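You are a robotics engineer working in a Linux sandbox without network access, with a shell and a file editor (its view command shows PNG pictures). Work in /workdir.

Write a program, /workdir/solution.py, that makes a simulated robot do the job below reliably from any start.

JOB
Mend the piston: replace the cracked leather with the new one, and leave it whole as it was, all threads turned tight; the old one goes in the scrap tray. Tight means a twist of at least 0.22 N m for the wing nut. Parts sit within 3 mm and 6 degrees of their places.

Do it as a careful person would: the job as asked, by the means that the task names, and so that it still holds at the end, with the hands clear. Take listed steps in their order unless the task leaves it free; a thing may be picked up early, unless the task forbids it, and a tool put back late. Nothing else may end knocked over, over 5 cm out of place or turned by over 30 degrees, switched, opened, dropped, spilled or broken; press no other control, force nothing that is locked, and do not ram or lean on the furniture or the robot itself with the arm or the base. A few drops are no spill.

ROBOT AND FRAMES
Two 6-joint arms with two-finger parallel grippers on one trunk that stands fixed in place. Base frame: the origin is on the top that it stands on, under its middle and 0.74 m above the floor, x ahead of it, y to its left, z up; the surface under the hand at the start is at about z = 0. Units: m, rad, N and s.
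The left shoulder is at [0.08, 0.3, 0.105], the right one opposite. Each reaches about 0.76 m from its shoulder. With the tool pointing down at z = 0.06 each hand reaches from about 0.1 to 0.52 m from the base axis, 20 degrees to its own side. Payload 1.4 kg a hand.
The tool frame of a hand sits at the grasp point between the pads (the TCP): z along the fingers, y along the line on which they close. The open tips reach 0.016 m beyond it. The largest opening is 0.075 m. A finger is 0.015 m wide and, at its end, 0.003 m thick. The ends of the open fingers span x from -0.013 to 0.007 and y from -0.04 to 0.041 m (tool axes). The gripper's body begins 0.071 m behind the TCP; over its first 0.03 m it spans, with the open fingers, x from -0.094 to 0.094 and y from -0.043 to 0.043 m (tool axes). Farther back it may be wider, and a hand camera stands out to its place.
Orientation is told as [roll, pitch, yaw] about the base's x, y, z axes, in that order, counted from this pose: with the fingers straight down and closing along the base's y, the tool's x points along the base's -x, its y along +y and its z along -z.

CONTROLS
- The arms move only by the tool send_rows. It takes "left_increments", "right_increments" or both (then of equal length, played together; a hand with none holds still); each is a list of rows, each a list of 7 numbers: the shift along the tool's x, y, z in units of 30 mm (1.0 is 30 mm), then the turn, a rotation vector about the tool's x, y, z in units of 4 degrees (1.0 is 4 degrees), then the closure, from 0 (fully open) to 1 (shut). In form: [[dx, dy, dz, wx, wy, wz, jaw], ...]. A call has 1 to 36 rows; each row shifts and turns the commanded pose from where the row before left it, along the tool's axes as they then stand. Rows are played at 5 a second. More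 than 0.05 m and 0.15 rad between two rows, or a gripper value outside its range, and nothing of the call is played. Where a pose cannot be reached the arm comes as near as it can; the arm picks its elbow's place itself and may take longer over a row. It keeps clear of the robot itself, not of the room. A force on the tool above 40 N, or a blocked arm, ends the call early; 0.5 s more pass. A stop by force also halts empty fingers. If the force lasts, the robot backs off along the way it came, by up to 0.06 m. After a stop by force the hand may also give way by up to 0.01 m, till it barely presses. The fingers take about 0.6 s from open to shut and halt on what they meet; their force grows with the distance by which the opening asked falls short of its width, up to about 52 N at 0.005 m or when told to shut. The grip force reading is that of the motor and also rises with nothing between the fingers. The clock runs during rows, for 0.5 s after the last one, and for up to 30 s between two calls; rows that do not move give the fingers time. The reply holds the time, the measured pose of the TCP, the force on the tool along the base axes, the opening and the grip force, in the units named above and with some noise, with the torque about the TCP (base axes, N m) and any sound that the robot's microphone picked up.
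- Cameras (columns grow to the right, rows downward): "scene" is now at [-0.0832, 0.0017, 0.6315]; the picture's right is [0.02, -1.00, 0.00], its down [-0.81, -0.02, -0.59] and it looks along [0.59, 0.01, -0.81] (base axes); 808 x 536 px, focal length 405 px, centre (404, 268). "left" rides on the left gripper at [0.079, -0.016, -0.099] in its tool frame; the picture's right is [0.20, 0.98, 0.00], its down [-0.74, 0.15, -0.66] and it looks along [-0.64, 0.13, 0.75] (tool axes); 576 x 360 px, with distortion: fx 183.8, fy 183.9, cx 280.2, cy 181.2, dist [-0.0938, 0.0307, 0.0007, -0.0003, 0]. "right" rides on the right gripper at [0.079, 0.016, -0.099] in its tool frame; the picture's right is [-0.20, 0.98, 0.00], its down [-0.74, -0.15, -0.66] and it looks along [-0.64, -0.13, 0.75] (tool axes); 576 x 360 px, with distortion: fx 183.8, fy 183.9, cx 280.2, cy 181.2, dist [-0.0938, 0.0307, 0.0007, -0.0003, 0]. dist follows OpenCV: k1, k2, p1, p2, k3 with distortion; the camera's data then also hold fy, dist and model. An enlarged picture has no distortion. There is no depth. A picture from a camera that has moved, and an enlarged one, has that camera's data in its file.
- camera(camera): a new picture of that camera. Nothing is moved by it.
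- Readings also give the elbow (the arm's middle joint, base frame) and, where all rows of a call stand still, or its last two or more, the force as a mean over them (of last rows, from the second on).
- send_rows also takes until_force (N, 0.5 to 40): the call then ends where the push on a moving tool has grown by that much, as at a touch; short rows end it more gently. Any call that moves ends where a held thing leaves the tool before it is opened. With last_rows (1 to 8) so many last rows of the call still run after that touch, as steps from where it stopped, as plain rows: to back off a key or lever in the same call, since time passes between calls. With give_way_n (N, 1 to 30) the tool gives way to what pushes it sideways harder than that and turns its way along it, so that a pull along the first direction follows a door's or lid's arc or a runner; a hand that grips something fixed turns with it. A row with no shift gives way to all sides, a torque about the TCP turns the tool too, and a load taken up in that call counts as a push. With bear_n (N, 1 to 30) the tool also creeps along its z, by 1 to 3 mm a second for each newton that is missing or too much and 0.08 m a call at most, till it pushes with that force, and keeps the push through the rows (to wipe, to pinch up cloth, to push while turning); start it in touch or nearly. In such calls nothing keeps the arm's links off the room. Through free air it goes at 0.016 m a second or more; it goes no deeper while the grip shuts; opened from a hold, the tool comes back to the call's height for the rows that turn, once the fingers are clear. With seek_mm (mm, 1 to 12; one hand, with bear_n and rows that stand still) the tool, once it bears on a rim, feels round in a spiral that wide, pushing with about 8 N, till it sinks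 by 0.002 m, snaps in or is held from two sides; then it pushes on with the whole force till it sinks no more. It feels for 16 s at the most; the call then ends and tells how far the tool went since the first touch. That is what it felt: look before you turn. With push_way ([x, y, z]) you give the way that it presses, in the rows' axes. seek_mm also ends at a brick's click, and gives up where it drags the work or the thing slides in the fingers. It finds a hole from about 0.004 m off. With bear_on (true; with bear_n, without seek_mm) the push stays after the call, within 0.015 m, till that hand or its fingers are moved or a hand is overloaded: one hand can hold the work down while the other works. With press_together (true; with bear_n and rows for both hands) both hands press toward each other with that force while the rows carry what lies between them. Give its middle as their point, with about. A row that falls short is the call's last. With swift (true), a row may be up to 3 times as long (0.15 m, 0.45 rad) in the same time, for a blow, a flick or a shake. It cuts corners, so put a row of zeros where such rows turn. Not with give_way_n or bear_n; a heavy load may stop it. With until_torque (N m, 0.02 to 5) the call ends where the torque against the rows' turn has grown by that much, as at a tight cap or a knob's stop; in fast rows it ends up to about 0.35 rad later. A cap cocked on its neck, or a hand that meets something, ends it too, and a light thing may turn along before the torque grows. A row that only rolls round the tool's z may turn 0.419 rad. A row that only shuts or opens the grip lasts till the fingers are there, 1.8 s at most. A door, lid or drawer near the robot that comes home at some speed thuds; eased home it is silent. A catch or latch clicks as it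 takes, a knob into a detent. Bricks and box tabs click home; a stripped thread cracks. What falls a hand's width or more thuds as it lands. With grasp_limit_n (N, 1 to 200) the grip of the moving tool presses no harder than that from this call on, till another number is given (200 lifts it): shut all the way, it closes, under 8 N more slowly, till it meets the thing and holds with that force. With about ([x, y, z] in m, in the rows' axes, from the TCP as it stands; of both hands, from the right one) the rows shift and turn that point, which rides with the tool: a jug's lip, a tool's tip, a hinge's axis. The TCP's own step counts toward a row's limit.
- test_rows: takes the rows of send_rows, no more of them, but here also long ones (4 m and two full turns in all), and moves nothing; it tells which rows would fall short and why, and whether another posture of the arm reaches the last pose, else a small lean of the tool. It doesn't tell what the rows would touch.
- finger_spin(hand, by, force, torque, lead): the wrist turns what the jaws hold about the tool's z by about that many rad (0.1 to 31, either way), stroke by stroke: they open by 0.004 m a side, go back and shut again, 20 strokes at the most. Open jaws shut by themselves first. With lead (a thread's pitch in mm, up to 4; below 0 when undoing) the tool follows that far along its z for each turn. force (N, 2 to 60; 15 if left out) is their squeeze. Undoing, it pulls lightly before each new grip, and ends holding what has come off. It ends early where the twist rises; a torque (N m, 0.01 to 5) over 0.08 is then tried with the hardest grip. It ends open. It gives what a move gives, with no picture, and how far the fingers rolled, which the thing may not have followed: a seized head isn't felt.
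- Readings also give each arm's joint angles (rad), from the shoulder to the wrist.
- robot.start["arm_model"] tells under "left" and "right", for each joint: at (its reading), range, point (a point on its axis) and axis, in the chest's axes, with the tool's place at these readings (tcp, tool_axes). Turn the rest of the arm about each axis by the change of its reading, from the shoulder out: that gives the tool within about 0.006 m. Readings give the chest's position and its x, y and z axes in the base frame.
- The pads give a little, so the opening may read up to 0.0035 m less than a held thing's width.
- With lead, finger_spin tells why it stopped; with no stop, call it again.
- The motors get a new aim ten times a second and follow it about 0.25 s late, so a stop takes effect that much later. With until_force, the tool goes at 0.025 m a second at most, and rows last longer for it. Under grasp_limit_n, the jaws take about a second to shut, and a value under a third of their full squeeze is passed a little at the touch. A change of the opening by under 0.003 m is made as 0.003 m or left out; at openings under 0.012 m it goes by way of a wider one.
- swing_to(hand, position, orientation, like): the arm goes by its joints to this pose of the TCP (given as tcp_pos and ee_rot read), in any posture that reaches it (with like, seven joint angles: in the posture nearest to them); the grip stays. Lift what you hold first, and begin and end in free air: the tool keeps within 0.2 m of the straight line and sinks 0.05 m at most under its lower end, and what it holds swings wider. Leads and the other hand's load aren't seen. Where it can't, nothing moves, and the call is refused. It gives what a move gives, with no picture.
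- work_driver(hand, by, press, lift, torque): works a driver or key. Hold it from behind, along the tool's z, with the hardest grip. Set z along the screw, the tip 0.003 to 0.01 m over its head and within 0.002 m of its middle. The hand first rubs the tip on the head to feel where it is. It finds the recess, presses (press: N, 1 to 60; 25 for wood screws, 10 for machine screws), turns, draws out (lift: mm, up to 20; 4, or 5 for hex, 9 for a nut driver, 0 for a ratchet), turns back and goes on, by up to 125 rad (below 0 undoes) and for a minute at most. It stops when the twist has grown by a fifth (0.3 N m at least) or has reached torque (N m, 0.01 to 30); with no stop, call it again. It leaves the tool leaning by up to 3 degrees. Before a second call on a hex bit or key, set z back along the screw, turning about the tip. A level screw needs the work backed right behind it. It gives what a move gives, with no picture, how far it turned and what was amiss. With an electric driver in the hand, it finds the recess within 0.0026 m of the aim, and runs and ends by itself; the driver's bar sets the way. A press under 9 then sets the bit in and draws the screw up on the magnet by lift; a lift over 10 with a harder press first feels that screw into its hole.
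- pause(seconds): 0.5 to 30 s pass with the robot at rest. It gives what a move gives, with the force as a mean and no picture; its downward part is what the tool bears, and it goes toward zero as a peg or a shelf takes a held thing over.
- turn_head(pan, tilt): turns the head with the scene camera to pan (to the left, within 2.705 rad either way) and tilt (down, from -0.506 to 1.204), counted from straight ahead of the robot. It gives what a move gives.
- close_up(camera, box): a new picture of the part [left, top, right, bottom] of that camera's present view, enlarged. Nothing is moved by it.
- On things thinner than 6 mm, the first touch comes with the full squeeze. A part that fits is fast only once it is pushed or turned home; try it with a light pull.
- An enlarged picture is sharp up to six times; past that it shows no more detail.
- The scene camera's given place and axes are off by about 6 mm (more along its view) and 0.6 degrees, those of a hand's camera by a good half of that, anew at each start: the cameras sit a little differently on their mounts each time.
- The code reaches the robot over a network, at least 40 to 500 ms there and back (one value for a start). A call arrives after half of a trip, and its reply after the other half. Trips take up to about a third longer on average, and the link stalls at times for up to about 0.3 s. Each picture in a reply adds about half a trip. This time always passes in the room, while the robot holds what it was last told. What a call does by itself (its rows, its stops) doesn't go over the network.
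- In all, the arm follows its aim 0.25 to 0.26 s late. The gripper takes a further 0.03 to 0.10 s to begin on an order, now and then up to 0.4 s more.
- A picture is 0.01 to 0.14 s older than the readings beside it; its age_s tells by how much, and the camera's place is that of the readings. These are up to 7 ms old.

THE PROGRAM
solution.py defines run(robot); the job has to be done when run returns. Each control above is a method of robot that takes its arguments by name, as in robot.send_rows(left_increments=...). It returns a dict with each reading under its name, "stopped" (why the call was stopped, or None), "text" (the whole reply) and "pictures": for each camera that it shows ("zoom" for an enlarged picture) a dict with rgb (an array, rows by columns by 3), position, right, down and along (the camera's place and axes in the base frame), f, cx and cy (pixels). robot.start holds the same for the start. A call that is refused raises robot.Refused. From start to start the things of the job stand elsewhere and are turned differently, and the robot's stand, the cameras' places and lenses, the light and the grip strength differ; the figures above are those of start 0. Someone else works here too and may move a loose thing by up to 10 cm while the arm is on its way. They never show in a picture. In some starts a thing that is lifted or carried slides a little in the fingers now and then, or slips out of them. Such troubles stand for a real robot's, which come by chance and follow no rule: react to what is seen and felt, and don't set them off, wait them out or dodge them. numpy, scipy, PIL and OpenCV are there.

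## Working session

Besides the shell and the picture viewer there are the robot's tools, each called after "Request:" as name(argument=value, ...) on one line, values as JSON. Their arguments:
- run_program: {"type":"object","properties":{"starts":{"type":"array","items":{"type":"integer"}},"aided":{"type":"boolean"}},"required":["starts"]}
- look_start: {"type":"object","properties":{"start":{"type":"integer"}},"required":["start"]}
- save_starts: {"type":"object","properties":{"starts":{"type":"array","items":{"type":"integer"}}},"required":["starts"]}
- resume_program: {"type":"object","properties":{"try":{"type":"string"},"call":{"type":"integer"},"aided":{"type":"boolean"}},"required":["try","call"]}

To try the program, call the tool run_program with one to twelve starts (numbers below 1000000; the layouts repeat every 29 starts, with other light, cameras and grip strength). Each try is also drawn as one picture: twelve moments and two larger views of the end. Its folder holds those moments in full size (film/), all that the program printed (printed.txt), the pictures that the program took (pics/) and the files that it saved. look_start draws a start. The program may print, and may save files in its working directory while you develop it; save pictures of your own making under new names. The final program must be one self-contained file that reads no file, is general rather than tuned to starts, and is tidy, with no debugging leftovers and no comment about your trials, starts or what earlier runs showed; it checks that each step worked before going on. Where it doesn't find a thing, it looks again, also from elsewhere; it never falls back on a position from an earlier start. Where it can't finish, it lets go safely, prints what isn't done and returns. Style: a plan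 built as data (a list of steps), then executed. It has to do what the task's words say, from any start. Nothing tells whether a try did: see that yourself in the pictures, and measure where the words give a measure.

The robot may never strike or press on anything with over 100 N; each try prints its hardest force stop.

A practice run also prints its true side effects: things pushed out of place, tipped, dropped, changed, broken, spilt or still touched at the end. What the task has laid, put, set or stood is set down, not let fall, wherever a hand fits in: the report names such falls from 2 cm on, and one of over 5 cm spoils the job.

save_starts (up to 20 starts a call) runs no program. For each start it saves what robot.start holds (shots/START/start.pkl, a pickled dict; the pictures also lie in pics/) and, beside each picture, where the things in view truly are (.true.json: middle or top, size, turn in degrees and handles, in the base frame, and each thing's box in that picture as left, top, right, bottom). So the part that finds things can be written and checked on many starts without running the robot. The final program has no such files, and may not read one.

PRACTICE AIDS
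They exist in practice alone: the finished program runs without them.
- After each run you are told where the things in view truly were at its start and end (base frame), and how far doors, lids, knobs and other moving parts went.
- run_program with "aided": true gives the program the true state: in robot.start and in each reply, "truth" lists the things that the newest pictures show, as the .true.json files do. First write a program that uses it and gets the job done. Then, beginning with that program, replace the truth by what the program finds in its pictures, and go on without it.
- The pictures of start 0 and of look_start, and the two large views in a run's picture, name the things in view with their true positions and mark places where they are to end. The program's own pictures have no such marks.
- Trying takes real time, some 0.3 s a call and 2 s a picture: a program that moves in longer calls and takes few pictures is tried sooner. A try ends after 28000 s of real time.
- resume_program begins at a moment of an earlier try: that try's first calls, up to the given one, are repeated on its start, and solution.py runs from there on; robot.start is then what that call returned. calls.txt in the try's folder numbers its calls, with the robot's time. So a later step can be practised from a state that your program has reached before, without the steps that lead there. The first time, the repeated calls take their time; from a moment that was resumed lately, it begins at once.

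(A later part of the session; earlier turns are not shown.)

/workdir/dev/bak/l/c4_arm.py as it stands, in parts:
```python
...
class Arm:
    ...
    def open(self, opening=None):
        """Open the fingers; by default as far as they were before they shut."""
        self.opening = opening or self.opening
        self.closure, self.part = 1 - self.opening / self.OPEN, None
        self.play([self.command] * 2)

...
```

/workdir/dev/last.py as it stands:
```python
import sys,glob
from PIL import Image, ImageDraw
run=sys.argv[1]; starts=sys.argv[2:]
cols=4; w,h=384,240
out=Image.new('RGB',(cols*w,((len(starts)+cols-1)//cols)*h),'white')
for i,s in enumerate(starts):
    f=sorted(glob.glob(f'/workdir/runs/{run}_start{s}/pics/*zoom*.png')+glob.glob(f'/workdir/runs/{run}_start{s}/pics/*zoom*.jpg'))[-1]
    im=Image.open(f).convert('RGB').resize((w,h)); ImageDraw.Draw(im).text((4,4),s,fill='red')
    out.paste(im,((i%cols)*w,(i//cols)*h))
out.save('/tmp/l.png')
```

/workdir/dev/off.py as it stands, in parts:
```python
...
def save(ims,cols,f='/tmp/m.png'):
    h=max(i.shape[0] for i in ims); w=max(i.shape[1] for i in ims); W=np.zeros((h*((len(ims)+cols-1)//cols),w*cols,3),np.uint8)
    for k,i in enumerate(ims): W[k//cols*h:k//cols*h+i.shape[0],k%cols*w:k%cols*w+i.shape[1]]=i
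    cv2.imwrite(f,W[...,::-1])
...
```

View /tmp/l.png

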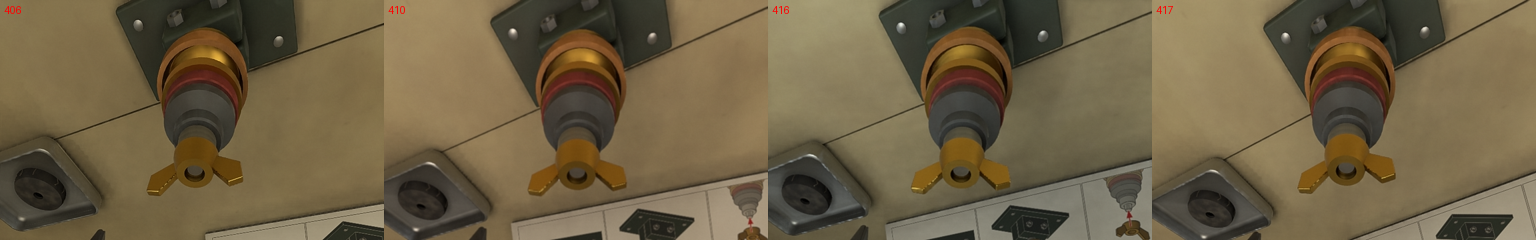

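Request:
run_program(starts=[418,419,420,421,422,423,424,425,426,427,428,429])

```text
start 418: the program ran to its end; ended at 1442 s after 718 calls; force stops 0; side effects: none; picture: runs/073_start418/film.png
truly, at the start (base frame, m): new leather middle [0.148, 0.178, 0.008], turned -135.0 degrees; brass valve seat middle [0.29, 0.15, 0.084], turned -90.0 degrees; red valve disc middle [0.29, 0.15, 0.104], turned -90.0 degrees; iron valve weight middle [0.29, 0.15, 0.119], turned -90.0 degrees; steel collar middle [0.29, 0.15, 0.136], turned -90.0 degrees; wing nut middle [0.29, 0.15, 0.154], turned -90.0 degrees; cracked leather middle [0.29, 0.15, 0.073], turned -90.0 degrees; scrap top [0.37, -0.1, 0.004], turned -90.0 degrees; piston leaflet middle [0.575, 0.16, 0.133], turned -92.0 degrees; scrap tray middle [0.37, -0.1, 0.012], turned -90.0 degrees; seedling pot middle [0.65, -0.44, 0.043], turned 0.0 degrees
truly, at the end (base frame, m): 
While trying to fit the new leather: the new leather is stuck on the rod.
While trying to fit the valve weight: stopped in row 1 (left hand): the held thing left the tool; the commanded pose is now the measured one.
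The piston is mended.

start 419: the program ran to its end; ended at 1266 s after 672 calls; force stops 0; side effects: none; picture: runs/073_start419/film.png
truly, at the start (base frame, m): new leather middle [0.193, 0.135, 0.008], turned 37.0 degrees; brass valve seat middle [0.29, 0.15, 0.084], turned -90.0 degrees; red valve disc middle [0.29, 0.15, 0.104], turned -90.0 degrees; iron valve weight middle [0.29, 0.15, 0.119], turned -90.0 degrees; steel collar middle [0.29, 0.15, 0.136], turned -90.0 degrees; wing nut middle [0.29, 0.15, 0.154], turned -90.0 degrees; cracked leather middle [0.29, 0.15, 0.073], turned -90.0 degrees; scrap top [0.297, -0.08, 0.004], turned 154.0 degrees; piston leaflet middle [0.572, 0.251, 0.133], turned -85.0 degrees; scrap tray middle [0.297, -0.08, 0.012], turned 154.0 degrees; seedling pot middle [0.65, -0.44, 0.043], turned 0.0 degrees
truly, at the end (base frame, m): 
The piston is mended.

start 420: the program ran to its end; ended at 1285 s after 709 calls; force stops 0; side effects: none; picture: runs/073_start420/film.png
truly, at the start (base frame, m): new leather middle [0.132, 0.185, 0.008], turned 47.0 degrees; brass valve seat middle [0.29, 0.15, 0.084], turned -90.0 degrees; red valve disc middle [0.29, 0.15, 0.104], turned -90.0 degrees; iron valve weight middle [0.29, 0.15, 0.119], turned -90.0 degrees; steel collar middle [0.29, 0.15, 0.136], turned -90.0 degrees; wing nut middle [0.29, 0.15, 0.154], turned -90.0 degrees; cracked leather middle [0.29, 0.15, 0.073], turned -90.0 degrees; scrap top [0.228, -0.113, 0.004], turned 69.0 degrees; piston leaflet middle [0.586, 0.305, 0.133], turned -100.0 degrees; scrap tray middle [0.228, -0.113, 0.012], turned 69.0 degrees; seedling pot middle [0.65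, -0.44, 0.043], turned 0.0 degrees
truly, at the end (base frame, m): new leather middle [0.29, 0.149, 0.074], turned 130.0 degrees; brass valve seat middle [0.291, 0.149, 0.085], turned -85.0 degrees; red valve disc middle [0.29, 0.149, 0.104], turned -76.0 degrees; iron valve weight middle [0.291, 0.15, 0.119], turned -1.0 degrees; steel collar middle [0.29, 0.15, 0.136], turned -91.0 degrees; wing nut middle [0.29, 0.15, 0.154], turned -105.0 degrees; cracked leather middle [0.231, -0.116, 0.012], turned 37.0 degrees; scrap top [0.228, -0.113, 0.004], turned 69.0 degrees; scrap tray middle [0.228, -0.113, 0.012], turned 69.0 degrees; piston leaflet middle [0.586, 0.305, 0.133], turned -100.0 degrees; seedling pot middle [0.65, -0.44, 0.043], turned 0.0 degrees
While trying to fit the valve seat: the valve seat is not where it was expected.
The piston is mended.

start 421: the program ran to its end; ended at 1246 s after 696 calls; force stops 0; side effects: none; picture: runs/073_start421/film.png
truly, at the start (base frame, m): new leather middle [0.229, 0.024, 0.008], turned 17.0 degrees; brass valve seat middle [0.29, 0.15, 0.084], turned -90.0 degrees; red valve disc middle [0.29, 0.15, 0.104], turned -90.0 degrees; iron valve weight middle [0.29, 0.15, 0.119], turned -90.0 degrees; steel collar middle [0.29, 0.15, 0.136], turned -90.0 degrees; wing nut middle [0.29, 0.15, 0.154], turned -90.0 degrees; cracked leather middle [0.29, 0.15, 0.073], turned -90.0 degrees; scrap top [0.37, -0.1, 0.004], turned -90.0 degrees; piston leaflet middle [0.495, 0.314, 0.133], turned -73.0 degrees; scrap tray middle [0.37, -0.1, 0.012], turned -90.0 degrees; seedling pot middle [0.65, -0.44, 0.043], turned 0.0 degrees
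truly, at the end (base frame, m): new leather middle [0.289, 0.15, 0.074], turned -26.0 degrees; brass valve seat middle [0.29, 0.15, 0.085], turned -91.0 degrees; red valve disc middle [0.29, 0.15, 0.104], turned -90.0 degrees; iron valve weight middle [0.289, 0.15, 0.119], turned -3.0 degrees; steel collar middle [0.289, 0.15, 0.136], turned 165.0 degrees; wing nut middle [0.29, 0.15, 0.154], turned -95.0 degrees; cracked leather middle [0.372, -0.103, 0.012], turned 56.0 degrees; scrap top [0.37, -0.1, 0.004], turned -90.0 degrees; piston leaflet middle [0.495, 0.314, 0.133], turned -73.0 degrees; scrap tray middle [0.37, -0.1, 0.012], turned -90.0 degrees; seedling pot middle [0.65, -0.44, 0.043], turned 0.0 degrees
The piston is mended.

start 422: the program ran to its end; ended at 1383 s after 711 calls; force stops 0; side effects: none; picture: runs/073_start422/film.png
truly, at the start (base frame, m): new leather middle [0.167, 0.093, 0.008], turned -110.0 degrees; brass valve seat middle [0.29, 0.15, 0.084], turned -90.0 degrees; red valve disc middle [0.29, 0.15, 0.104], turned -90.0 degrees; iron valve weight middle [0.29, 0.15, 0.119], turned -90.0 degrees; wing nut middle [0.29, 0.15, 0.154], turned -90.0 degrees; cracked leather middle [0.29, 0.15, 0.073], turned -90.0 degrees; scrap top [0.283, -0.116, 0.004], turned 62.0 degrees; piston leaflet middle [0.57, 0.251, 0.133], turned -94.0 degrees; scrap tray middle [0.283, -0.116, 0.012], turned 62.0 degrees; seedling pot middle [0.65, -0.44, 0.043], turned 0.0 degrees
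truly, at the end (base frame, m): new leather middle [0.29, 0.15, 0.074], turned -34.0 degrees; brass valve seat middle [0.29, 0.151, 0.085], turned -89.0 degrees; red valve disc middle [0.29, 0.151, 0.104], turned -89.0 degrees; iron valve weight middle [0.29, 0.151, 0.119], turned -76.0 degrees; steel collar middle [0.291, 0.151, 0.136], turned 0.0 degrees; wing nut middle [0.29, 0.15, 0.154], turned -99.0 degrees; cracked leather middle [0.283, -0.115, 0.012], turned -82.0 degrees; scrap top [0.283, -0.116, 0.004], turned 62.0 degrees; scrap tray middle [0.283, -0.116, 0.012], turned 62.0 degrees; piston leaflet middle [0.57, 0.251, 0.133], turned -94.0 degrees; seedling pot middle [0.65, -0.44, 0.043], turned 0.0 degrees
The piston is mended.

start 423: the program ran to its end; ended at 1294 s after 734 calls; force stops 0; side effects: none; picture: runs/073_start423/film.png
truly, at the start (base frame, m): new leather middle [0.309, 0.077, 0.008], turned 80.0 degrees; brass valve seat middle [0.19, 0.15, 0.084], turned -90.0 degrees; red valve disc middle [0.19, 0.15, 0.104], turned -90.0 degrees; iron valve weight middle [0.19, 0.15, 0.119], turned -90.0 degrees; steel collar middle [0.19, 0.15, 0.136], turned -90.0 degrees; wing nut middle [0.19, 0.15, 0.154], turned -90.0 degrees; cracked leather middle [0.19, 0.15, 0.073], turned -90.0 degrees; scrap top [0.27, -0.1, 0.004], turned -90.0 degrees; piston leaflet middle [0.509, 0.223, 0.133], turned -87.0 degrees; seedling pot middle [0.55, -0.44, 0.043], turned 0.0 degrees; scrap tray middle [0.27, -0.1, 0.012], turned -90.0 degrees
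truly, at the end (base frame, m): new leather middle [0.19, 0.151, 0.074], turned 75.0 degrees; brass valve seat middle [0.189, 0.15, 0.085], turned -28.0 degrees; red valve disc middle [0.189, 0.15, 0.104], turned 15.0 degrees; iron valve weight middle [0.189, 0.15, 0.119], turned 1.0 degrees; steel collar middle [0.19, 0.15, 0.136], turned -35.0 degrees; wing nut middle [0.19, 0.15, 0.154], turned -123.0 degrees; cracked leather middle [0.275, -0.111, 0.012], turned 17.0 degrees; scrap top [0.27, -0.1, 0.004], turned -90.0 degrees; piston leaflet middle [0.509, 0.223, 0.133], turned -87.0 degrees; seedling pot middle [0.55, -0.44, 0.043], turned 0.0 degrees; scrap tray middle [0.27, -0.1, 0.012], turned -90.0 degrees
While trying to set the collar aside: the collar slipped from the fingers.
While trying to fit the new leather: the new leather slipped from the fingers.
The piston is mended.

start 424: the program ran to its end; ended at 1327 s after 701 calls; force stops 0; side effects: none; picture: runs/073_start424/film.png
truly, at the start (base frame, m): new leather middle [0.102, 0.046, 0.008], turned -42.0 degrees; brass valve seat middle [0.29, 0.15, 0.084], turned -90.0 degrees; red valve disc middle [0.29, 0.15, 0.104], turned -90.0 degrees; iron valve weight middle [0.29, 0.15, 0.119], turned -90.0 degrees; steel collar middle [0.29, 0.15, 0.136], turned -90.0 degrees; wing nut middle [0.29, 0.15, 0.154], turned -90.0 degrees; cracked leather middle [0.29, 0.15, 0.073], turned -90.0 degrees; scrap top [0.37, -0.1, 0.004], turned -90.0 degrees; piston leaflet middle [0.497, 0.32, 0.133], turned -100.0 degrees; scrap tray middle [0.37, -0.1, 0.012], turned -90.0 degrees; seedling pot middle [0.65, -0.44, 0.043], turned 0.0 degrees
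truly, at the end (base frame, m): 
While trying to fit the new leather: the arm fell short.
While trying to fit the new leather: the arm fell short.
The piston is mended.

start 425: the program ran to its end; ended at 1493 s after 792 calls; force stops 0; side effects: none; picture: runs/073_start425/film.png
truly, at the start (base frame, m): new leather middle [0.218, 0.026, 0.008], turned 63.0 degrees; brass valve seat middle [0.29, 0.15, 0.084], turned -90.0 degrees; red valve disc middle [0.29, 0.15, 0.104], turned -90.0 degrees; iron valve weight middle [0.29, 0.15, 0.119], turned -90.0 degrees; steel collar middle [0.29, 0.15, 0.136], turned -90.0 degrees; wing nut middle [0.29, 0.15, 0.154], turned -90.0 degrees; cracked leather middle [0.29, 0.15, 0.073], turned -90.0 degrees; scrap top [0.37, -0.1, 0.004], turned -90.0 degrees; piston leaflet middle [0.613, 0.268, 0.133], turned -89.0 degrees; scrap tray middle [0.37, -0.1, 0.012], turned -90.0 degrees; seedling pot middle [0.65, -0.44, 0.043], turned 0.0 degrees
truly, at the end (base frame, m): 
While trying to unscrew the wing nut and set it aside: the wing nut slipped from the fingers.
While trying to fit the new leather: the new leather is stuck on the rod.
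While trying to start the wing nut on its thread: stopped in row 8 (left hand): the held thing left the tool; the commanded pose is now the measured one.
The piston is mended.

start 426: the program ran to its end; ended at 1263 s after 706 calls; force stops 0; side effects: none; picture: runs/073_start426/film.png
truly, at the start (base frame, m): new leather middle [0.403, 0.113, 0.008], turned -90.0 degrees; brass valve seat middle [0.29, 0.15, 0.084], turned -90.0 degrees; red valve disc middle [0.29, 0.15, 0.104], turned -90.0 degrees; iron valve weight middle [0.29, 0.15, 0.119], turned -90.0 degrees; steel collar middle [0.29, 0.15, 0.136], turned -90.0 degrees; wing nut middle [0.29, 0.15, 0.154], turned -90.0 degrees; cracked leather middle [0.29, 0.15, 0.073], turned -90.0 degrees; scrap top [0.37, -0.1, 0.004], turned -90.0 degrees; piston leaflet middle [0.575, 0.299, 0.133], turned -96.0 degrees; scrap tray middle [0.37, -0.1, 0.012], turned -90.0 degrees; seedling pot middle [0.65, -0.44, 0.043], turned 0.0 degrees
truly, at the end (base frame, m): 
The piston is mended.

start 427: the program ran to its end; ended at 1222 s after 686 calls; force stops 0; side effects: none; picture: runs/073_start427/film.png
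truly, at the start (base frame, m): new leather middle [0.337, 0.26, 0.008], turned -95.0 degrees; brass valve seat middle [0.29, 0.15, 0.084], turned -90.0 degrees; red valve disc middle [0.29, 0.15, 0.104], turned -90.0 degrees; iron valve weight middle [0.29, 0.15, 0.119], turned -90.0 degrees; steel collar middle [0.29, 0.15, 0.136], turned -90.0 degrees; wing nut middle [0.29, 0.15, 0.154], turned -90.0 degrees; cracked leather middle [0.29, 0.15, 0.073], turned -90.0 degrees; scrap top [0.37, -0.1, 0.004], turned -90.0 degrees; piston leaflet middle [0.526, 0.266, 0.133], turned -94.0 degrees; scrap tray middle [0.37, -0.1, 0.012], turned -90.0 degrees; seedling pot middle [0.65, -0.44, 0.043], turned 0.0 degrees
truly, at the end (base frame, m): new leather middle [0.29, 0.15, 0.074], turned -144.0 degrees; brass valve seat middle [0.29, 0.149, 0.085], turned -90.0 degrees; red valve disc middle [0.29, 0.149, 0.104], turned -1.0 degrees; iron valve weight middle [0.291, 0.15, 0.119], turned -90.0 degrees; steel collar middle [0.29, 0.149, 0.136], turned -1.0 degrees; wing nut middle [0.29, 0.15, 0.154], turned -109.0 degrees; cracked leather middle [0.366, -0.102, 0.012], turned 64.0 degrees; scrap top [0.37, -0.1, 0.004], turned -90.0 degrees; piston leaflet middle [0.526, 0.266, 0.133], turned -94.0 degrees; scrap tray middle [0.37, -0.1, 0.012], turned -90.0 degrees; seedling pot middle [0.65, -0.44, 0.043], turned 0.0 degrees
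The piston is mended.

start 428: the program ran to its end; ended at 1426 s after 775 calls; force stops 0; side effects: none; picture: runs/073_start428/film.png
truly, at the start (base frame, m): new leather middle [0.222, -0.007, 0.008], turned 17.0 degrees; brass valve seat middle [0.29, 0.15, 0.084], turned -90.0 degrees; red valve disc middle [0.29, 0.15, 0.104], turned -90.0 degrees; iron valve weight middle [0.29, 0.15, 0.119], turned -90.0 degrees; steel collar middle [0.29, 0.15, 0.136], turned -90.0 degrees; wing nut middle [0.29, 0.15, 0.154], turned -90.0 degrees; cracked leather middle [0.29, 0.15, 0.073], turned -90.0 degrees; scrap top [0.37, -0.1, 0.004], turned -90.0 degrees; piston leaflet middle [0.571, 0.193, 0.133], turned -91.0 degrees; scrap tray middle [0.37, -0.1, 0.012], turned -90.0 degrees; seedling pot middle [0.65, -0.44, 0.043], turned 0.0 degrees
truly, at the end (base frame, m): 
While trying to fit the new leather: the new leather did not go onto the rod.
The piston is mended.

start 429: the program ran to its end; ended at 1260 s after 678 calls; force stops 0; side effects: none; picture: runs/073_start429/film.png
truly, at the start (base frame, m): new leather middle [0.145, -0.003, 0.008], turned 90.0 degrees; brass valve seat middle [0.29, 0.15, 0.084], turned -90.0 degrees; red valve disc middle [0.29, 0.15, 0.104], turned -90.0 degrees; iron valve weight middle [0.29, 0.15, 0.119], turned -90.0 degrees; steel collar middle [0.29, 0.15, 0.136], turned -90.0 degrees; wing nut middle [0.29, 0.15, 0.154], turned -90.0 degrees; cracked leather middle [0.29, 0.15, 0.073], turned -90.0 degrees; scrap top [0.37, -0.1, 0.004], turned -90.0 degrees; piston leaflet middle [0.475, 0.319, 0.133], turned -100.0 degrees; scrap tray middle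 [0.37, -0.1, 0.012], turned -90.0 degrees; seedling pot middle [0.65, -0.44, 0.043], turned 0.0 degrees
truly, at the end (base frame, m): new leather middle [0.291, 0.15, 0.074], turned -179.0 degrees; brass valve seat middle [0.291, 0.15, 0.085], turned -89.0 degrees; red valve disc middle [0.29, 0.15, 0.104], turned -89.0 degrees; iron valve weight middle [0.291, 0.15, 0.119], turned 0.0 degrees; steel collar middle [0.291, 0.15, 0.136], turned 1.0 degrees; wing nut middle [0.29, 0.15, 0.154], turned -104.0 degrees; cracked leather middle [0.371, -0.094, 0.012], turned 100.0 degrees; scrap top [0.37, -0.1, 0.004], turned -90.0 degrees; piston leaflet middle [0.475, 0.319, 0.133], turned -100.0 degrees; scrap tray middle [0.37, -0.1, 0.012], turned -90.0 degrees; seedling pot middle [0.65, -0.44, 0.043], turned 0.0 degrees
The piston is mended.
```

```bash
cd /workdir; python3 dev/last.py 073 418 419 424 425 426 428 423 429
```

```text
(no output)
```

View /tmp/l.png

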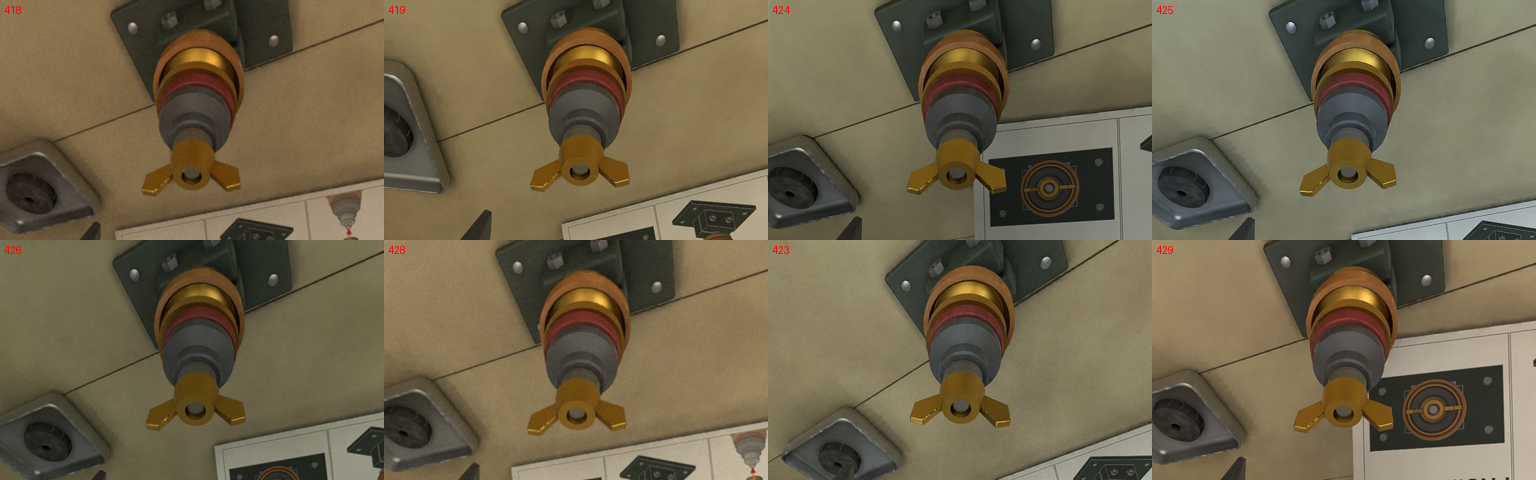

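Request:
run_program(starts=[430,431,432,433,434,440,452,461,5003,77777,123456,900001])

```text
start 430: the program ran to its end; ended at 1230 s after 708 calls; force stops 1, the hardest at 40 N; side effects: none; picture: runs/074_start430/film.png
truly, at the start (base frame, m): new leather middle [0.385, 0.075, 0.008], turned -143.0 degrees; brass valve seat middle [0.29, 0.15, 0.084], turned -90.0 degrees; red valve disc middle [0.29, 0.15, 0.104], turned -90.0 degrees; iron valve weight middle [0.29, 0.15, 0.119], turned -90.0 degrees; steel collar middle [0.29, 0.15, 0.136], turned -90.0 degrees; wing nut middle [0.29, 0.15, 0.154], turned -90.0 degrees; cracked leather middle [0.29, 0.15, 0.073], turned -90.0 degrees; scrap top [0.37, -0.1, 0.004], turned -90.0 degrees; piston leaflet middle [0.586, 0.2, 0.133], turned -85.0 degrees; scrap tray middle [0.37, -0.1, 0.012], turned -90.0 degrees; seedling pot middle [0.65, -0.44, 0.043], turned 0.0 degrees
truly, at the end (base frame, m): new leather middle [0.29, 0.151, 0.074], turned -112.0 degrees; brass valve seat middle [0.29, 0.151, 0.085], turned 2.0 degrees; red valve disc middle [0.29, 0.15, 0.104], turned -43.0 degrees; iron valve weight middle [0.29, 0.15, 0.119], turned -68.0 degrees; steel collar middle [0.29, 0.151, 0.136], turned 1.0 degrees; wing nut middle [0.29, 0.15, 0.154], turned -98.0 degrees; cracked leather middle [0.372, -0.097, 0.012], turned 58.0 degrees; scrap top [0.37, -0.1, 0.004], turned -90.0 degrees; scrap tray middle [0.37, -0.1, 0.012], turned -90.0 degrees; piston leaflet middle [0.586, 0.2, 0.133], turned -85.0 degrees; seedling pot middle [0.65, -0.44, 0.043], turned 0.0 degrees
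While trying to fit the valve weight: stopped in row 1 (left hand): the force on the tool passed its limit at 40 N (the readings are from after the stop); the commanded pose is now the measured one.
While trying to start the wing nut on its thread: the wing nut slipped from the fingers.
The piston is mended.

start 431: the program ran to its end; ended at 1384 s after 704 calls; force stops 0; side effects: none; picture: runs/074_start431/film.png
truly, at the start (base frame, m): new leather middle [0.232, 0.008, 0.008], turned -173.0 degrees; brass valve seat middle [0.29, 0.15, 0.084], turned -90.0 degrees; red valve disc middle [0.29, 0.15, 0.104], turned -90.0 degrees; iron valve weight middle [0.29, 0.15, 0.119], turned -90.0 degrees; steel collar middle [0.29, 0.15, 0.136], turned -90.0 degrees; wing nut middle [0.29, 0.15, 0.154], turned -90.0 degrees; cracked leather middle [0.29, 0.15, 0.073], turned -90.0 degrees; scrap top [0.37, -0.1, 0.004], turned -90.0 degrees; piston leaflet middle [0.588, 0.242, 0.133], turned -97.0 degrees; scrap tray middle [0.37, -0.1, 0.012], turned -90.0 degrees; seedling pot middle [0.65, -0.44, 0.043], turned 0.0 degrees
truly, at the end (base frame, m): new leather middle [0.29, 0.149, 0.074], turned 175.0 degrees; brass valve seat middle [0.29, 0.15, 0.085], turned -90.0 degrees; red valve disc middle [0.29, 0.149, 0.104], turned -1.0 degrees; iron valve weight middle [0.291, 0.15, 0.119], turned -91.0 degrees; steel collar middle [0.29, 0.15, 0.136], turned 0.0 degrees; wing nut middle [0.29, 0.15, 0.154], turned -104.0 degrees; cracked leather middle [0.369, -0.102, 0.012], turned 57.0 degrees; scrap top [0.37, -0.1, 0.004], turned -90.0 degrees; scrap tray middle [0.37, -0.1, 0.012], turned -90.0 degrees; piston leaflet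 middle [0.588, 0.242, 0.133], turned -97.0 degrees; seedling pot middle [0.65, -0.44, 0.043], turned 0.0 degrees
The piston is mended.

start 432: the program ran to its end; ended at 1206 s after 692 calls; force stops 0; side effects: none; picture: runs/074_start432/film.png
truly, at the start (base frame, m): new leather middle [0.116, -0.086, 0.008], turned 56.0 degrees; brass valve seat middle [0.24, 0.15, 0.084], turned -90.0 degrees; red valve disc middle [0.24, 0.15, 0.104], turned -90.0 degrees; iron valve weight middle [0.24, 0.15, 0.119], turned -90.0 degrees; steel collar middle [0.24, 0.15, 0.136], turned -90.0 degrees; wing nut middle [0.24, 0.15, 0.154], turned -90.0 degrees; cracked leather middle [0.24, 0.15, 0.073], turned -90.0 degrees; scrap top [0.32, -0.1, 0.004], turned -90.0 degrees; piston leaflet middle [0.533, 0.179, 0.133], turned -83.0 degrees; scrap tray middle [0.32, -0.1, 0.012], turned -90.0 degrees; seedling pot middle [0.6, -0.44, 0.043], turned 0.0 degrees
truly, at the end (base frame, m): 
The piston is mended.

start 433: the program ran to its end; ended at 1251 s after 705 calls; force stops 0; side effects: none; picture: runs/074_start433/film.png
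truly, at the start (base frame, m): new leather middle [0.225, 0.016, 0.008], turned 101.0 degrees; brass valve seat middle [0.29, 0.15, 0.084], turned -90.0 degrees; red valve disc middle [0.29, 0.15, 0.104], turned -90.0 degrees; iron valve weight middle [0.29, 0.15, 0.119], turned -90.0 degrees; steel collar middle [0.29, 0.15, 0.136], turned -90.0 degrees; wing nut middle [0.29, 0.15, 0.154], turned -90.0 degrees; cracked leather middle [0.29, 0.15, 0.073], turned -90.0 degrees; scrap top [0.37, -0.1, 0.004], turned -90.0 degrees; piston leaflet middle [0.558, 0.296, 0.133], turned -103.0 degrees; scrap tray middle [0.37, -0.1, 0.012], turned -90.0 degrees; seedling pot middle [0.65, -0.44, 0.043], turned 0.0 degrees
truly, at the end (base frame, m): 
While trying to fit the new leather: the new leather is not seen in the hand.
The piston is mended.

start 434: the program ran to its end; ended at 1299 s after 736 calls; force stops 0; side effects: none; picture: runs/074_start434/film.png
truly, at the start (base frame, m): new leather middle [0.151, 0.089, 0.008], turned 153.0 degrees; brass valve seat middle [0.29, 0.15, 0.084], turned -90.0 degrees; red valve disc middle [0.29, 0.15, 0.104], turned -90.0 degrees; iron valve weight middle [0.29, 0.15, 0.119], turned -90.0 degrees; steel collar middle [0.29, 0.15, 0.136], turned -90.0 degrees; wing nut middle [0.29, 0.15, 0.154], turned -90.0 degrees; cracked leather middle [0.29, 0.15, 0.073], turned -90.0 degrees; scrap top [0.37, -0.1, 0.004], turned -90.0 degrees; piston leaflet middle [0.526, 0.202, 0.133], turned -89.0 degrees; scrap tray middle [0.37, -0.1, 0.012], turned -90.0 degrees; seedling pot middle [0.65, -0.44, 0.043], turned 0.0 degrees
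truly, at the end (base frame, m): 
While trying to set the valve weight aside: the valve weight slipped from the fingers.
The piston is mended.

start 440: the program ran to its end; ended at 1299 s after 714 calls; force stops 0; side effects: none; picture: runs/074_start440/film.png
truly, at the start (base frame, m): new leather middle [0.255, 0.073, 0.008], turned 143.0 degrees; brass valve seat middle [0.29, -0.05, 0.084], turned -90.0 degrees; red valve disc middle [0.29, -0.05, 0.104], turned -90.0 degrees; iron valve weight middle [0.29, -0.05, 0.119], turned -90.0 degrees; steel collar middle [0.29, -0.05, 0.136], turned -90.0 degrees; wing nut middle [0.29, -0.05, 0.154], turned -90.0 degrees; cracked leather middle [0.29, -0.05, 0.073], turned -90.0 degrees; scrap top [0.25, -0.314, 0.004], turned -135.0 degrees; scrap tray middle [0.25, -0.314, 0.012], turned -135.0 degrees; piston leaflet middle [0.559, -0.028, 0.133], turned -84.0 degrees; seedling pot middle [0.65, -0.64, 0.043], turned 0.0 degrees
truly, at the end (base frame, m): 
The piston is mended.

start 452: the program ran to its end; ended at 1209 s after 695 calls; force stops 0; side effects: none; picture: runs/074_start452/film.png
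truly, at the start (base frame, m): new leather middle [0.309, 0.077, 0.008], turned 80.0 degrees; brass valve seat middle [0.19, 0.15, 0.084], turned -90.0 degrees; red valve disc middle [0.19, 0.15, 0.104], turned -90.0 degrees; iron valve weight middle [0.19, 0.15, 0.119], turned -90.0 degrees; steel collar middle [0.19, 0.15, 0.136], turned -90.0 degrees; wing nut middle [0.19, 0.15, 0.154], turned -90.0 degrees; cracked leather middle [0.19, 0.15, 0.073], turned -90.0 degrees; scrap top [0.27, -0.1, 0.004], turned -90.0 degrees; piston leaflet middle [0.509, 0.223, 0.133], turned -87.0 degrees; seedling pot middle [0.55, -0.44, 0.043], turned 0.0 degrees; scrap tray middle [0.27, -0.1, 0.012], turned -90.0 degrees
truly, at the end (base frame, m): 
The piston is mended.

start 461: the program ran to its end; ended at 1272 s after 727 calls; force stops 0; side effects: none; picture: runs/074_start461/film.png
truly, at the start (base frame, m): new leather middle [0.116, -0.086, 0.008], turned 56.0 degrees; brass valve seat middle [0.24, 0.15, 0.084], turned -90.0 degrees; red valve disc middle [0.24, 0.15, 0.104], turned -90.0 degrees; iron valve weight middle [0.24, 0.15, 0.119], turned -90.0 degrees; wing nut middle [0.24, 0.15, 0.154], turned -90.0 degrees; cracked leather middle [0.24, 0.15, 0.073], turned -90.0 degrees; scrap top [0.32, -0.1, 0.004], turned -90.0 degrees; piston leaflet middle [0.533, 0.179, 0.133], turned -83.0 degrees; scrap tray middle [0.32, -0.1, 0.012], turned -90.0 degrees; seedling pot middle [0.6, -0.44, 0.043], turned 0.0 degrees
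truly, at the end (base frame, m): new leather middle [0.241, 0.15, 0.074], turned -171.0 degrees; brass valve seat middle [0.241, 0.15, 0.085], turned -91.0 degrees; red valve disc middle [0.24, 0.15, 0.104], turned -92.0 degrees; iron valve weight middle [0.241, 0.15, 0.119], turned -51.0 degrees; steel collar middle [0.241, 0.15, 0.136], turned -88.0 degrees; wing nut middle [0.24, 0.15, 0.154], turned -106.0 degrees; cracked leather middle [0.32, -0.096, 0.012], turned 42.0 degrees; scrap top [0.32, -0.1, 0.004], turned -90.0 degrees; scrap tray middle [0.32, -0.1, 0.012], turned -90.0 degrees; piston leaflet middle [0.533, 0.179, 0.133], turned -83.0 degrees; seedling pot middle [0.6, -0.44, 0.043], turned 0.0 degrees
While trying to fit the valve weight: the valve weight slipped from the fingers.
The piston is mended.

start 5003: the program ran to its end; ended at 1382 s after 729 calls; force stops 0; side effects: none; picture: runs/074_start5003/film.png
truly, at the start (base frame, m): new leather middle [0.229, 0.024, 0.008], turned 17.0 degrees; brass valve seat middle [0.29, 0.15, 0.084], turned -90.0 degrees; red valve disc middle [0.29, 0.15, 0.104], turned -90.0 degrees; iron valve weight middle [0.29, 0.15, 0.119], turned -90.0 degrees; steel collar middle [0.29, 0.15, 0.136], turned -90.0 degrees; wing nut middle [0.29, 0.15, 0.154], turned -90.0 degrees; cracked leather middle [0.29, 0.15, 0.073], turned -90.0 degrees; scrap top [0.37, -0.1, 0.004], turned -90.0 degrees; piston leaflet middle [0.495, 0.314, 0.133], turned -73.0 degrees; scrap tray middle [0.37, -0.1, 0.012], turned -90.0 degrees; seedling pot middle [0.65, -0.44, 0.043], turned 0.0 degrees
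truly, at the end (base frame, m): new leather middle [0.289, 0.15, 0.074], turned -41.0 degrees; brass valve seat middle [0.291, 0.15, 0.085], turned -171.0 degrees; red valve disc middle [0.29, 0.149, 0.104], turned -95.0 degrees; iron valve weight middle [0.29, 0.15, 0.119], turned -1.0 degrees; steel collar middle [0.291, 0.15, 0.136], turned -46.0 degrees; wing nut middle [0.29, 0.15, 0.154], turned -107.0 degrees; cracked leather middle [0.369, -0.1, 0.012], turned 56.0 degrees; scrap top [0.37, -0.1, 0.004], turned -90.0 degrees; piston leaflet middle [0.495, 0.314, 0.133], turned -73.0 degrees; scrap tray middle [0.37, -0.1, 0.012], turned -90.0 degrees; seedling pot middle [0.65, -0.44, 0.043], turned 0.0 degrees
While trying to fit the valve seat: the valve seat slipped from the fingers.
While trying to fit the collar: the collar is not where it was expected.
The piston is mended.

start 77777: the program ran to its end; ended at 1369 s after 744 calls; force stops 0; side effects: none; picture: runs/074_start77777/film.png
truly, at the start (base frame, m): new leather middle [0.151, 0.089, 0.008], turned 153.0 degrees; brass valve seat middle [0.29, 0.15, 0.084], turned -90.0 degrees; red valve disc middle [0.29, 0.15, 0.104], turned -90.0 degrees; iron valve weight middle [0.29, 0.15, 0.119], turned -90.0 degrees; steel collar middle [0.29, 0.15, 0.136], turned -90.0 degrees; wing nut middle [0.29, 0.15, 0.154], turned -90.0 degrees; cracked leather middle [0.29, 0.15, 0.073], turned -90.0 degrees; scrap top [0.37, -0.1, 0.004], turned -90.0 degrees; piston leaflet middle [0.526, 0.202, 0.133], turned -89.0 degrees; scrap tray middle [0.37, -0.1, 0.012], turned -90.0 degrees; seedling pot middle [0.65, -0.44, 0.043], turned 0.0 degrees
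truly, at the end (base frame, m): new leather middle [0.29, 0.149, 0.074], turned -133.0 degrees; brass valve seat middle [0.291, 0.15, 0.085], turned 6.0 degrees; red valve disc middle [0.291, 0.15, 0.104], turned -83.0 degrees; iron valve weight middle [0.291, 0.15, 0.119], turned -3.0 degrees; steel collar middle [0.29, 0.15, 0.136], turned -96.0 degrees; wing nut middle [0.29, 0.15, 0.154], turned -109.0 degrees; cracked leather middle [0.372, -0.097, 0.012], turned 163.0 degrees; scrap top [0.371, -0.099, 0.004], turned -90.0 degrees; piston leaflet middle [0.526, 0.202, 0.133], turned -89.0 degrees; scrap tray middle [0.371, -0.099, 0.012], turned -90.0 degrees; seedling pot middle [0.65, -0.44, 0.043], turned 0.0 degrees
While trying to set the valve disc aside: stopped in row 21 (left hand): the held thing left the tool; the commanded pose is now the measured one.
While trying to pull the cracked leather off the valve seat: stopped in row 9 (left hand): the held thing left the tool; the commanded pose is now the measured one.
While trying to fit the new leather: the new leather is not where it was expected.
The piston is mended.

start 123456: the program ran to its end; ended at 1239 s after 683 calls; force stops 0; side effects: none; picture: runs/074_start123456/film.png
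truly, at the start (base frame, m): new leather middle [0.155, 0.144, 0.008], turned 155.0 degrees; brass valve seat middle [0.29, 0.15, 0.084], turned -90.0 degrees; red valve disc middle [0.29, 0.15, 0.104], turned -90.0 degrees; iron valve weight middle [0.29, 0.15, 0.119], turned -90.0 degrees; steel collar middle [0.29, 0.15, 0.136], turned -90.0 degrees; wing nut middle [0.29, 0.15, 0.154], turned -90.0 degrees; cracked leather middle [0.29, 0.15, 0.073], turned -90.0 degrees; scrap top [0.293, -0.107, 0.004], turned 172.0 degrees; piston leaflet middle [0.564, 0.289, 0.133], turned -83.0 degrees; scrap tray middle [0.293, -0.107, 0.012], turned 172.0 degrees; seedling pot middle [0.65, -0.44, 0.043], turned 0.0 degrees
truly, at the end (base frame, m): 
The piston is mended.

start 900001: the program ran to its end; ended at 1201 s after 692 calls; force stops 0; side effects: none; picture: runs/074_start900001/film.png
truly, at the start (base frame, m): new leather middle [0.229, 0.024, 0.008], turned 17.0 degrees; brass valve seat middle [0.29, 0.15, 0.084], turned -90.0 degrees; red valve disc middle [0.29, 0.15, 0.104], turned -90.0 degrees; iron valve weight middle [0.29, 0.15, 0.119], turned -90.0 degrees; steel collar middle [0.29, 0.15, 0.136], turned -90.0 degrees; wing nut middle [0.29, 0.15, 0.154], turned -90.0 degrees; cracked leather middle [0.29, 0.15, 0.073], turned -90.0 degrees; scrap top [0.37, -0.1, 0.004], turned -90.0 degrees; piston leaflet middle [0.495, 0.314, 0.133], turned -73.0 degrees; scrap tray middle [0.37, -0.1, 0.012], turned -90.0 degrees; seedling pot middle [0.65, -0.44, 0.043], turned 0.0 degrees
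truly, at the end (base frame, m): new leather middle [0.29, 0.15, 0.074], turned -20.0 degrees; brass valve seat middle [0.289, 0.15, 0.085], turned -86.0 degrees; red valve disc middle [0.29, 0.15, 0.104], turned -92.0 degrees; iron valve weight middle [0.29, 0.15, 0.119], turned -2.0 degrees; steel collar middle [0.29, 0.15, 0.136], turned 163.0 degrees; wing nut middle [0.29, 0.15, 0.154], turned -99.0 degrees; cracked leather middle [0.372, -0.104, 0.012], turned 46.0 degrees; scrap top [0.37, -0.1, 0.004], turned -90.0 degrees; piston leaflet middle [0.495, 0.314, 0.133], turned -73.0 degrees; scrap tray middle [0.37, -0.1, 0.012], turned -90.0 degrees; seedling pot middle [0.65, -0.44, 0.043], turned 0.0 degrees
While trying to set the valve disc aside: stopped in row 1 (left hand): the held thing left the tool; the commanded pose is now the measured one.
The piston is mended.
```

```bash
cd /workdir; python3 dev/last.py 074 432 433 434 440 452 123456 430 77777; md5sum solution.py dev/bak/q/solution.py; grep -n -E "open\(|import (os|sys|pickle|json)|truth|imwrite|\.save\(|debug|TODO" solution.py | head; grep -l -E "slipped|left the tool" runs/07[234]_start*/printed.txt | wc -l; grep -l -E "slipped|left the tool|not seen in the hand|tipped" runs/07[234]_start*/printed.txt | wc -l; grep -l -E "stuck|did not go onto" runs/07[234]_start*/printed.txt | wc -l; grep -h -i -E "fall|fell|drop" runs/07[234]_start*/printed.txt | sort | uniq -c; grep -n -i "thud" runs/07[234]_start*/calls.txt | wc -l; tail -3 runs/074_start430/calls.txt | cut -c1-300
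```

```text
984ea25e32b77db90ccc77b92bf5948d  solution.py
984ea25e32b77db90ccc77b92bf5948d  dev/bak/q/solution.py
12
14
6
      2 While trying to fit the new leather: the arm fell short.
0
706 1223.4 s close_up
707 1224.4 s close_up
708 1230.4 s send_rows
```

View /tmp/l.png

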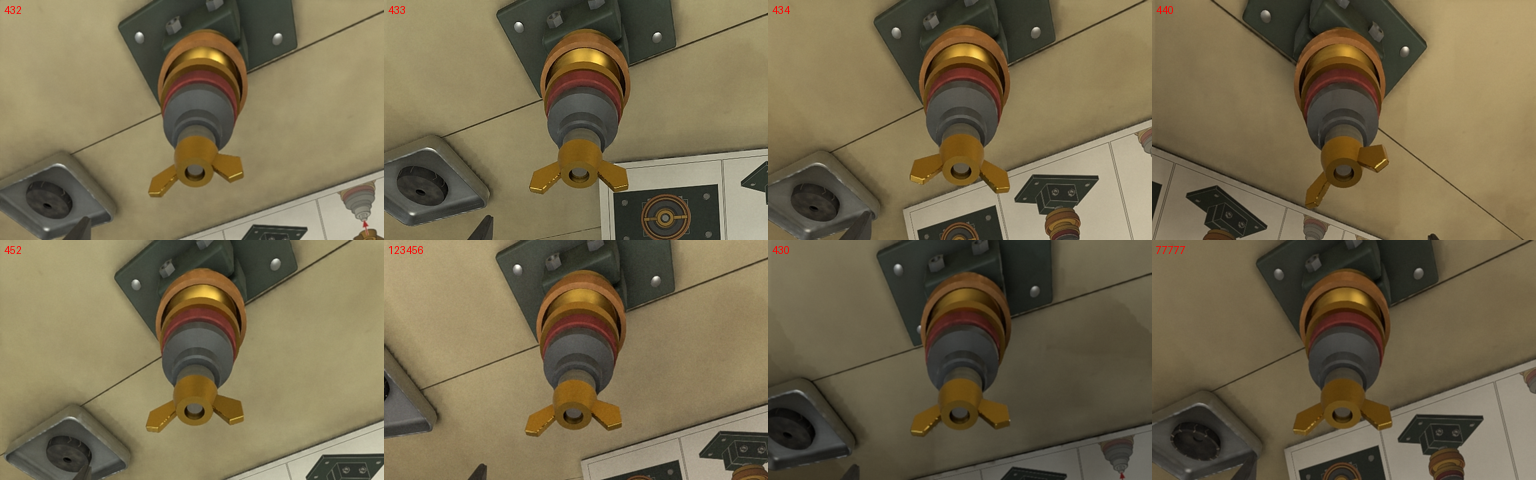

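```bash
cd /workdir; python3 - <<'E'
from PIL import Image
out=Image.new('RGB',(1280,400),'white')
for i,s in enumerate((440,123456)):
    im=Image.open(f'runs/074_start{s}/film.png'); out.paste(im.crop((0,600,640,1000)),(640*i,0))
out.save('/tmp/e.png')
E
```

```text
(no output)
```

View /tmp/e.png

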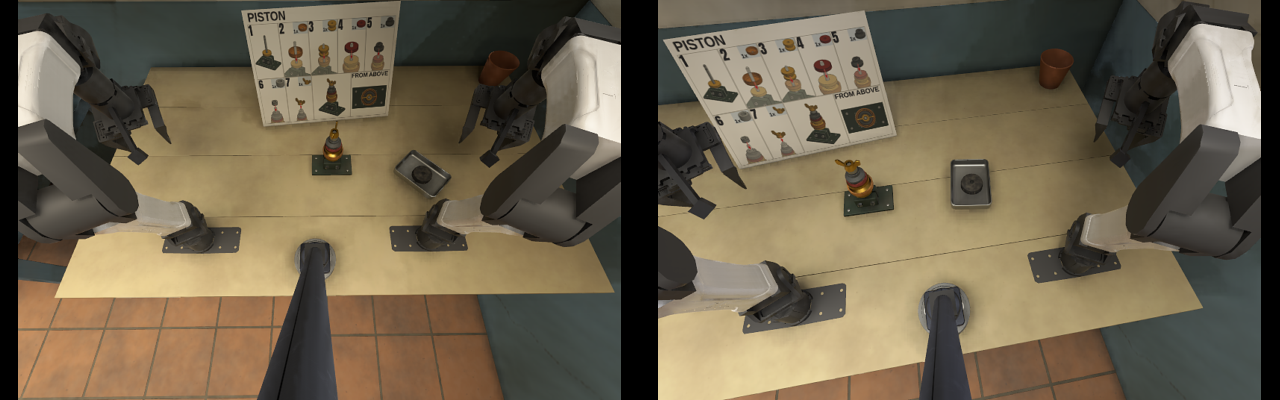

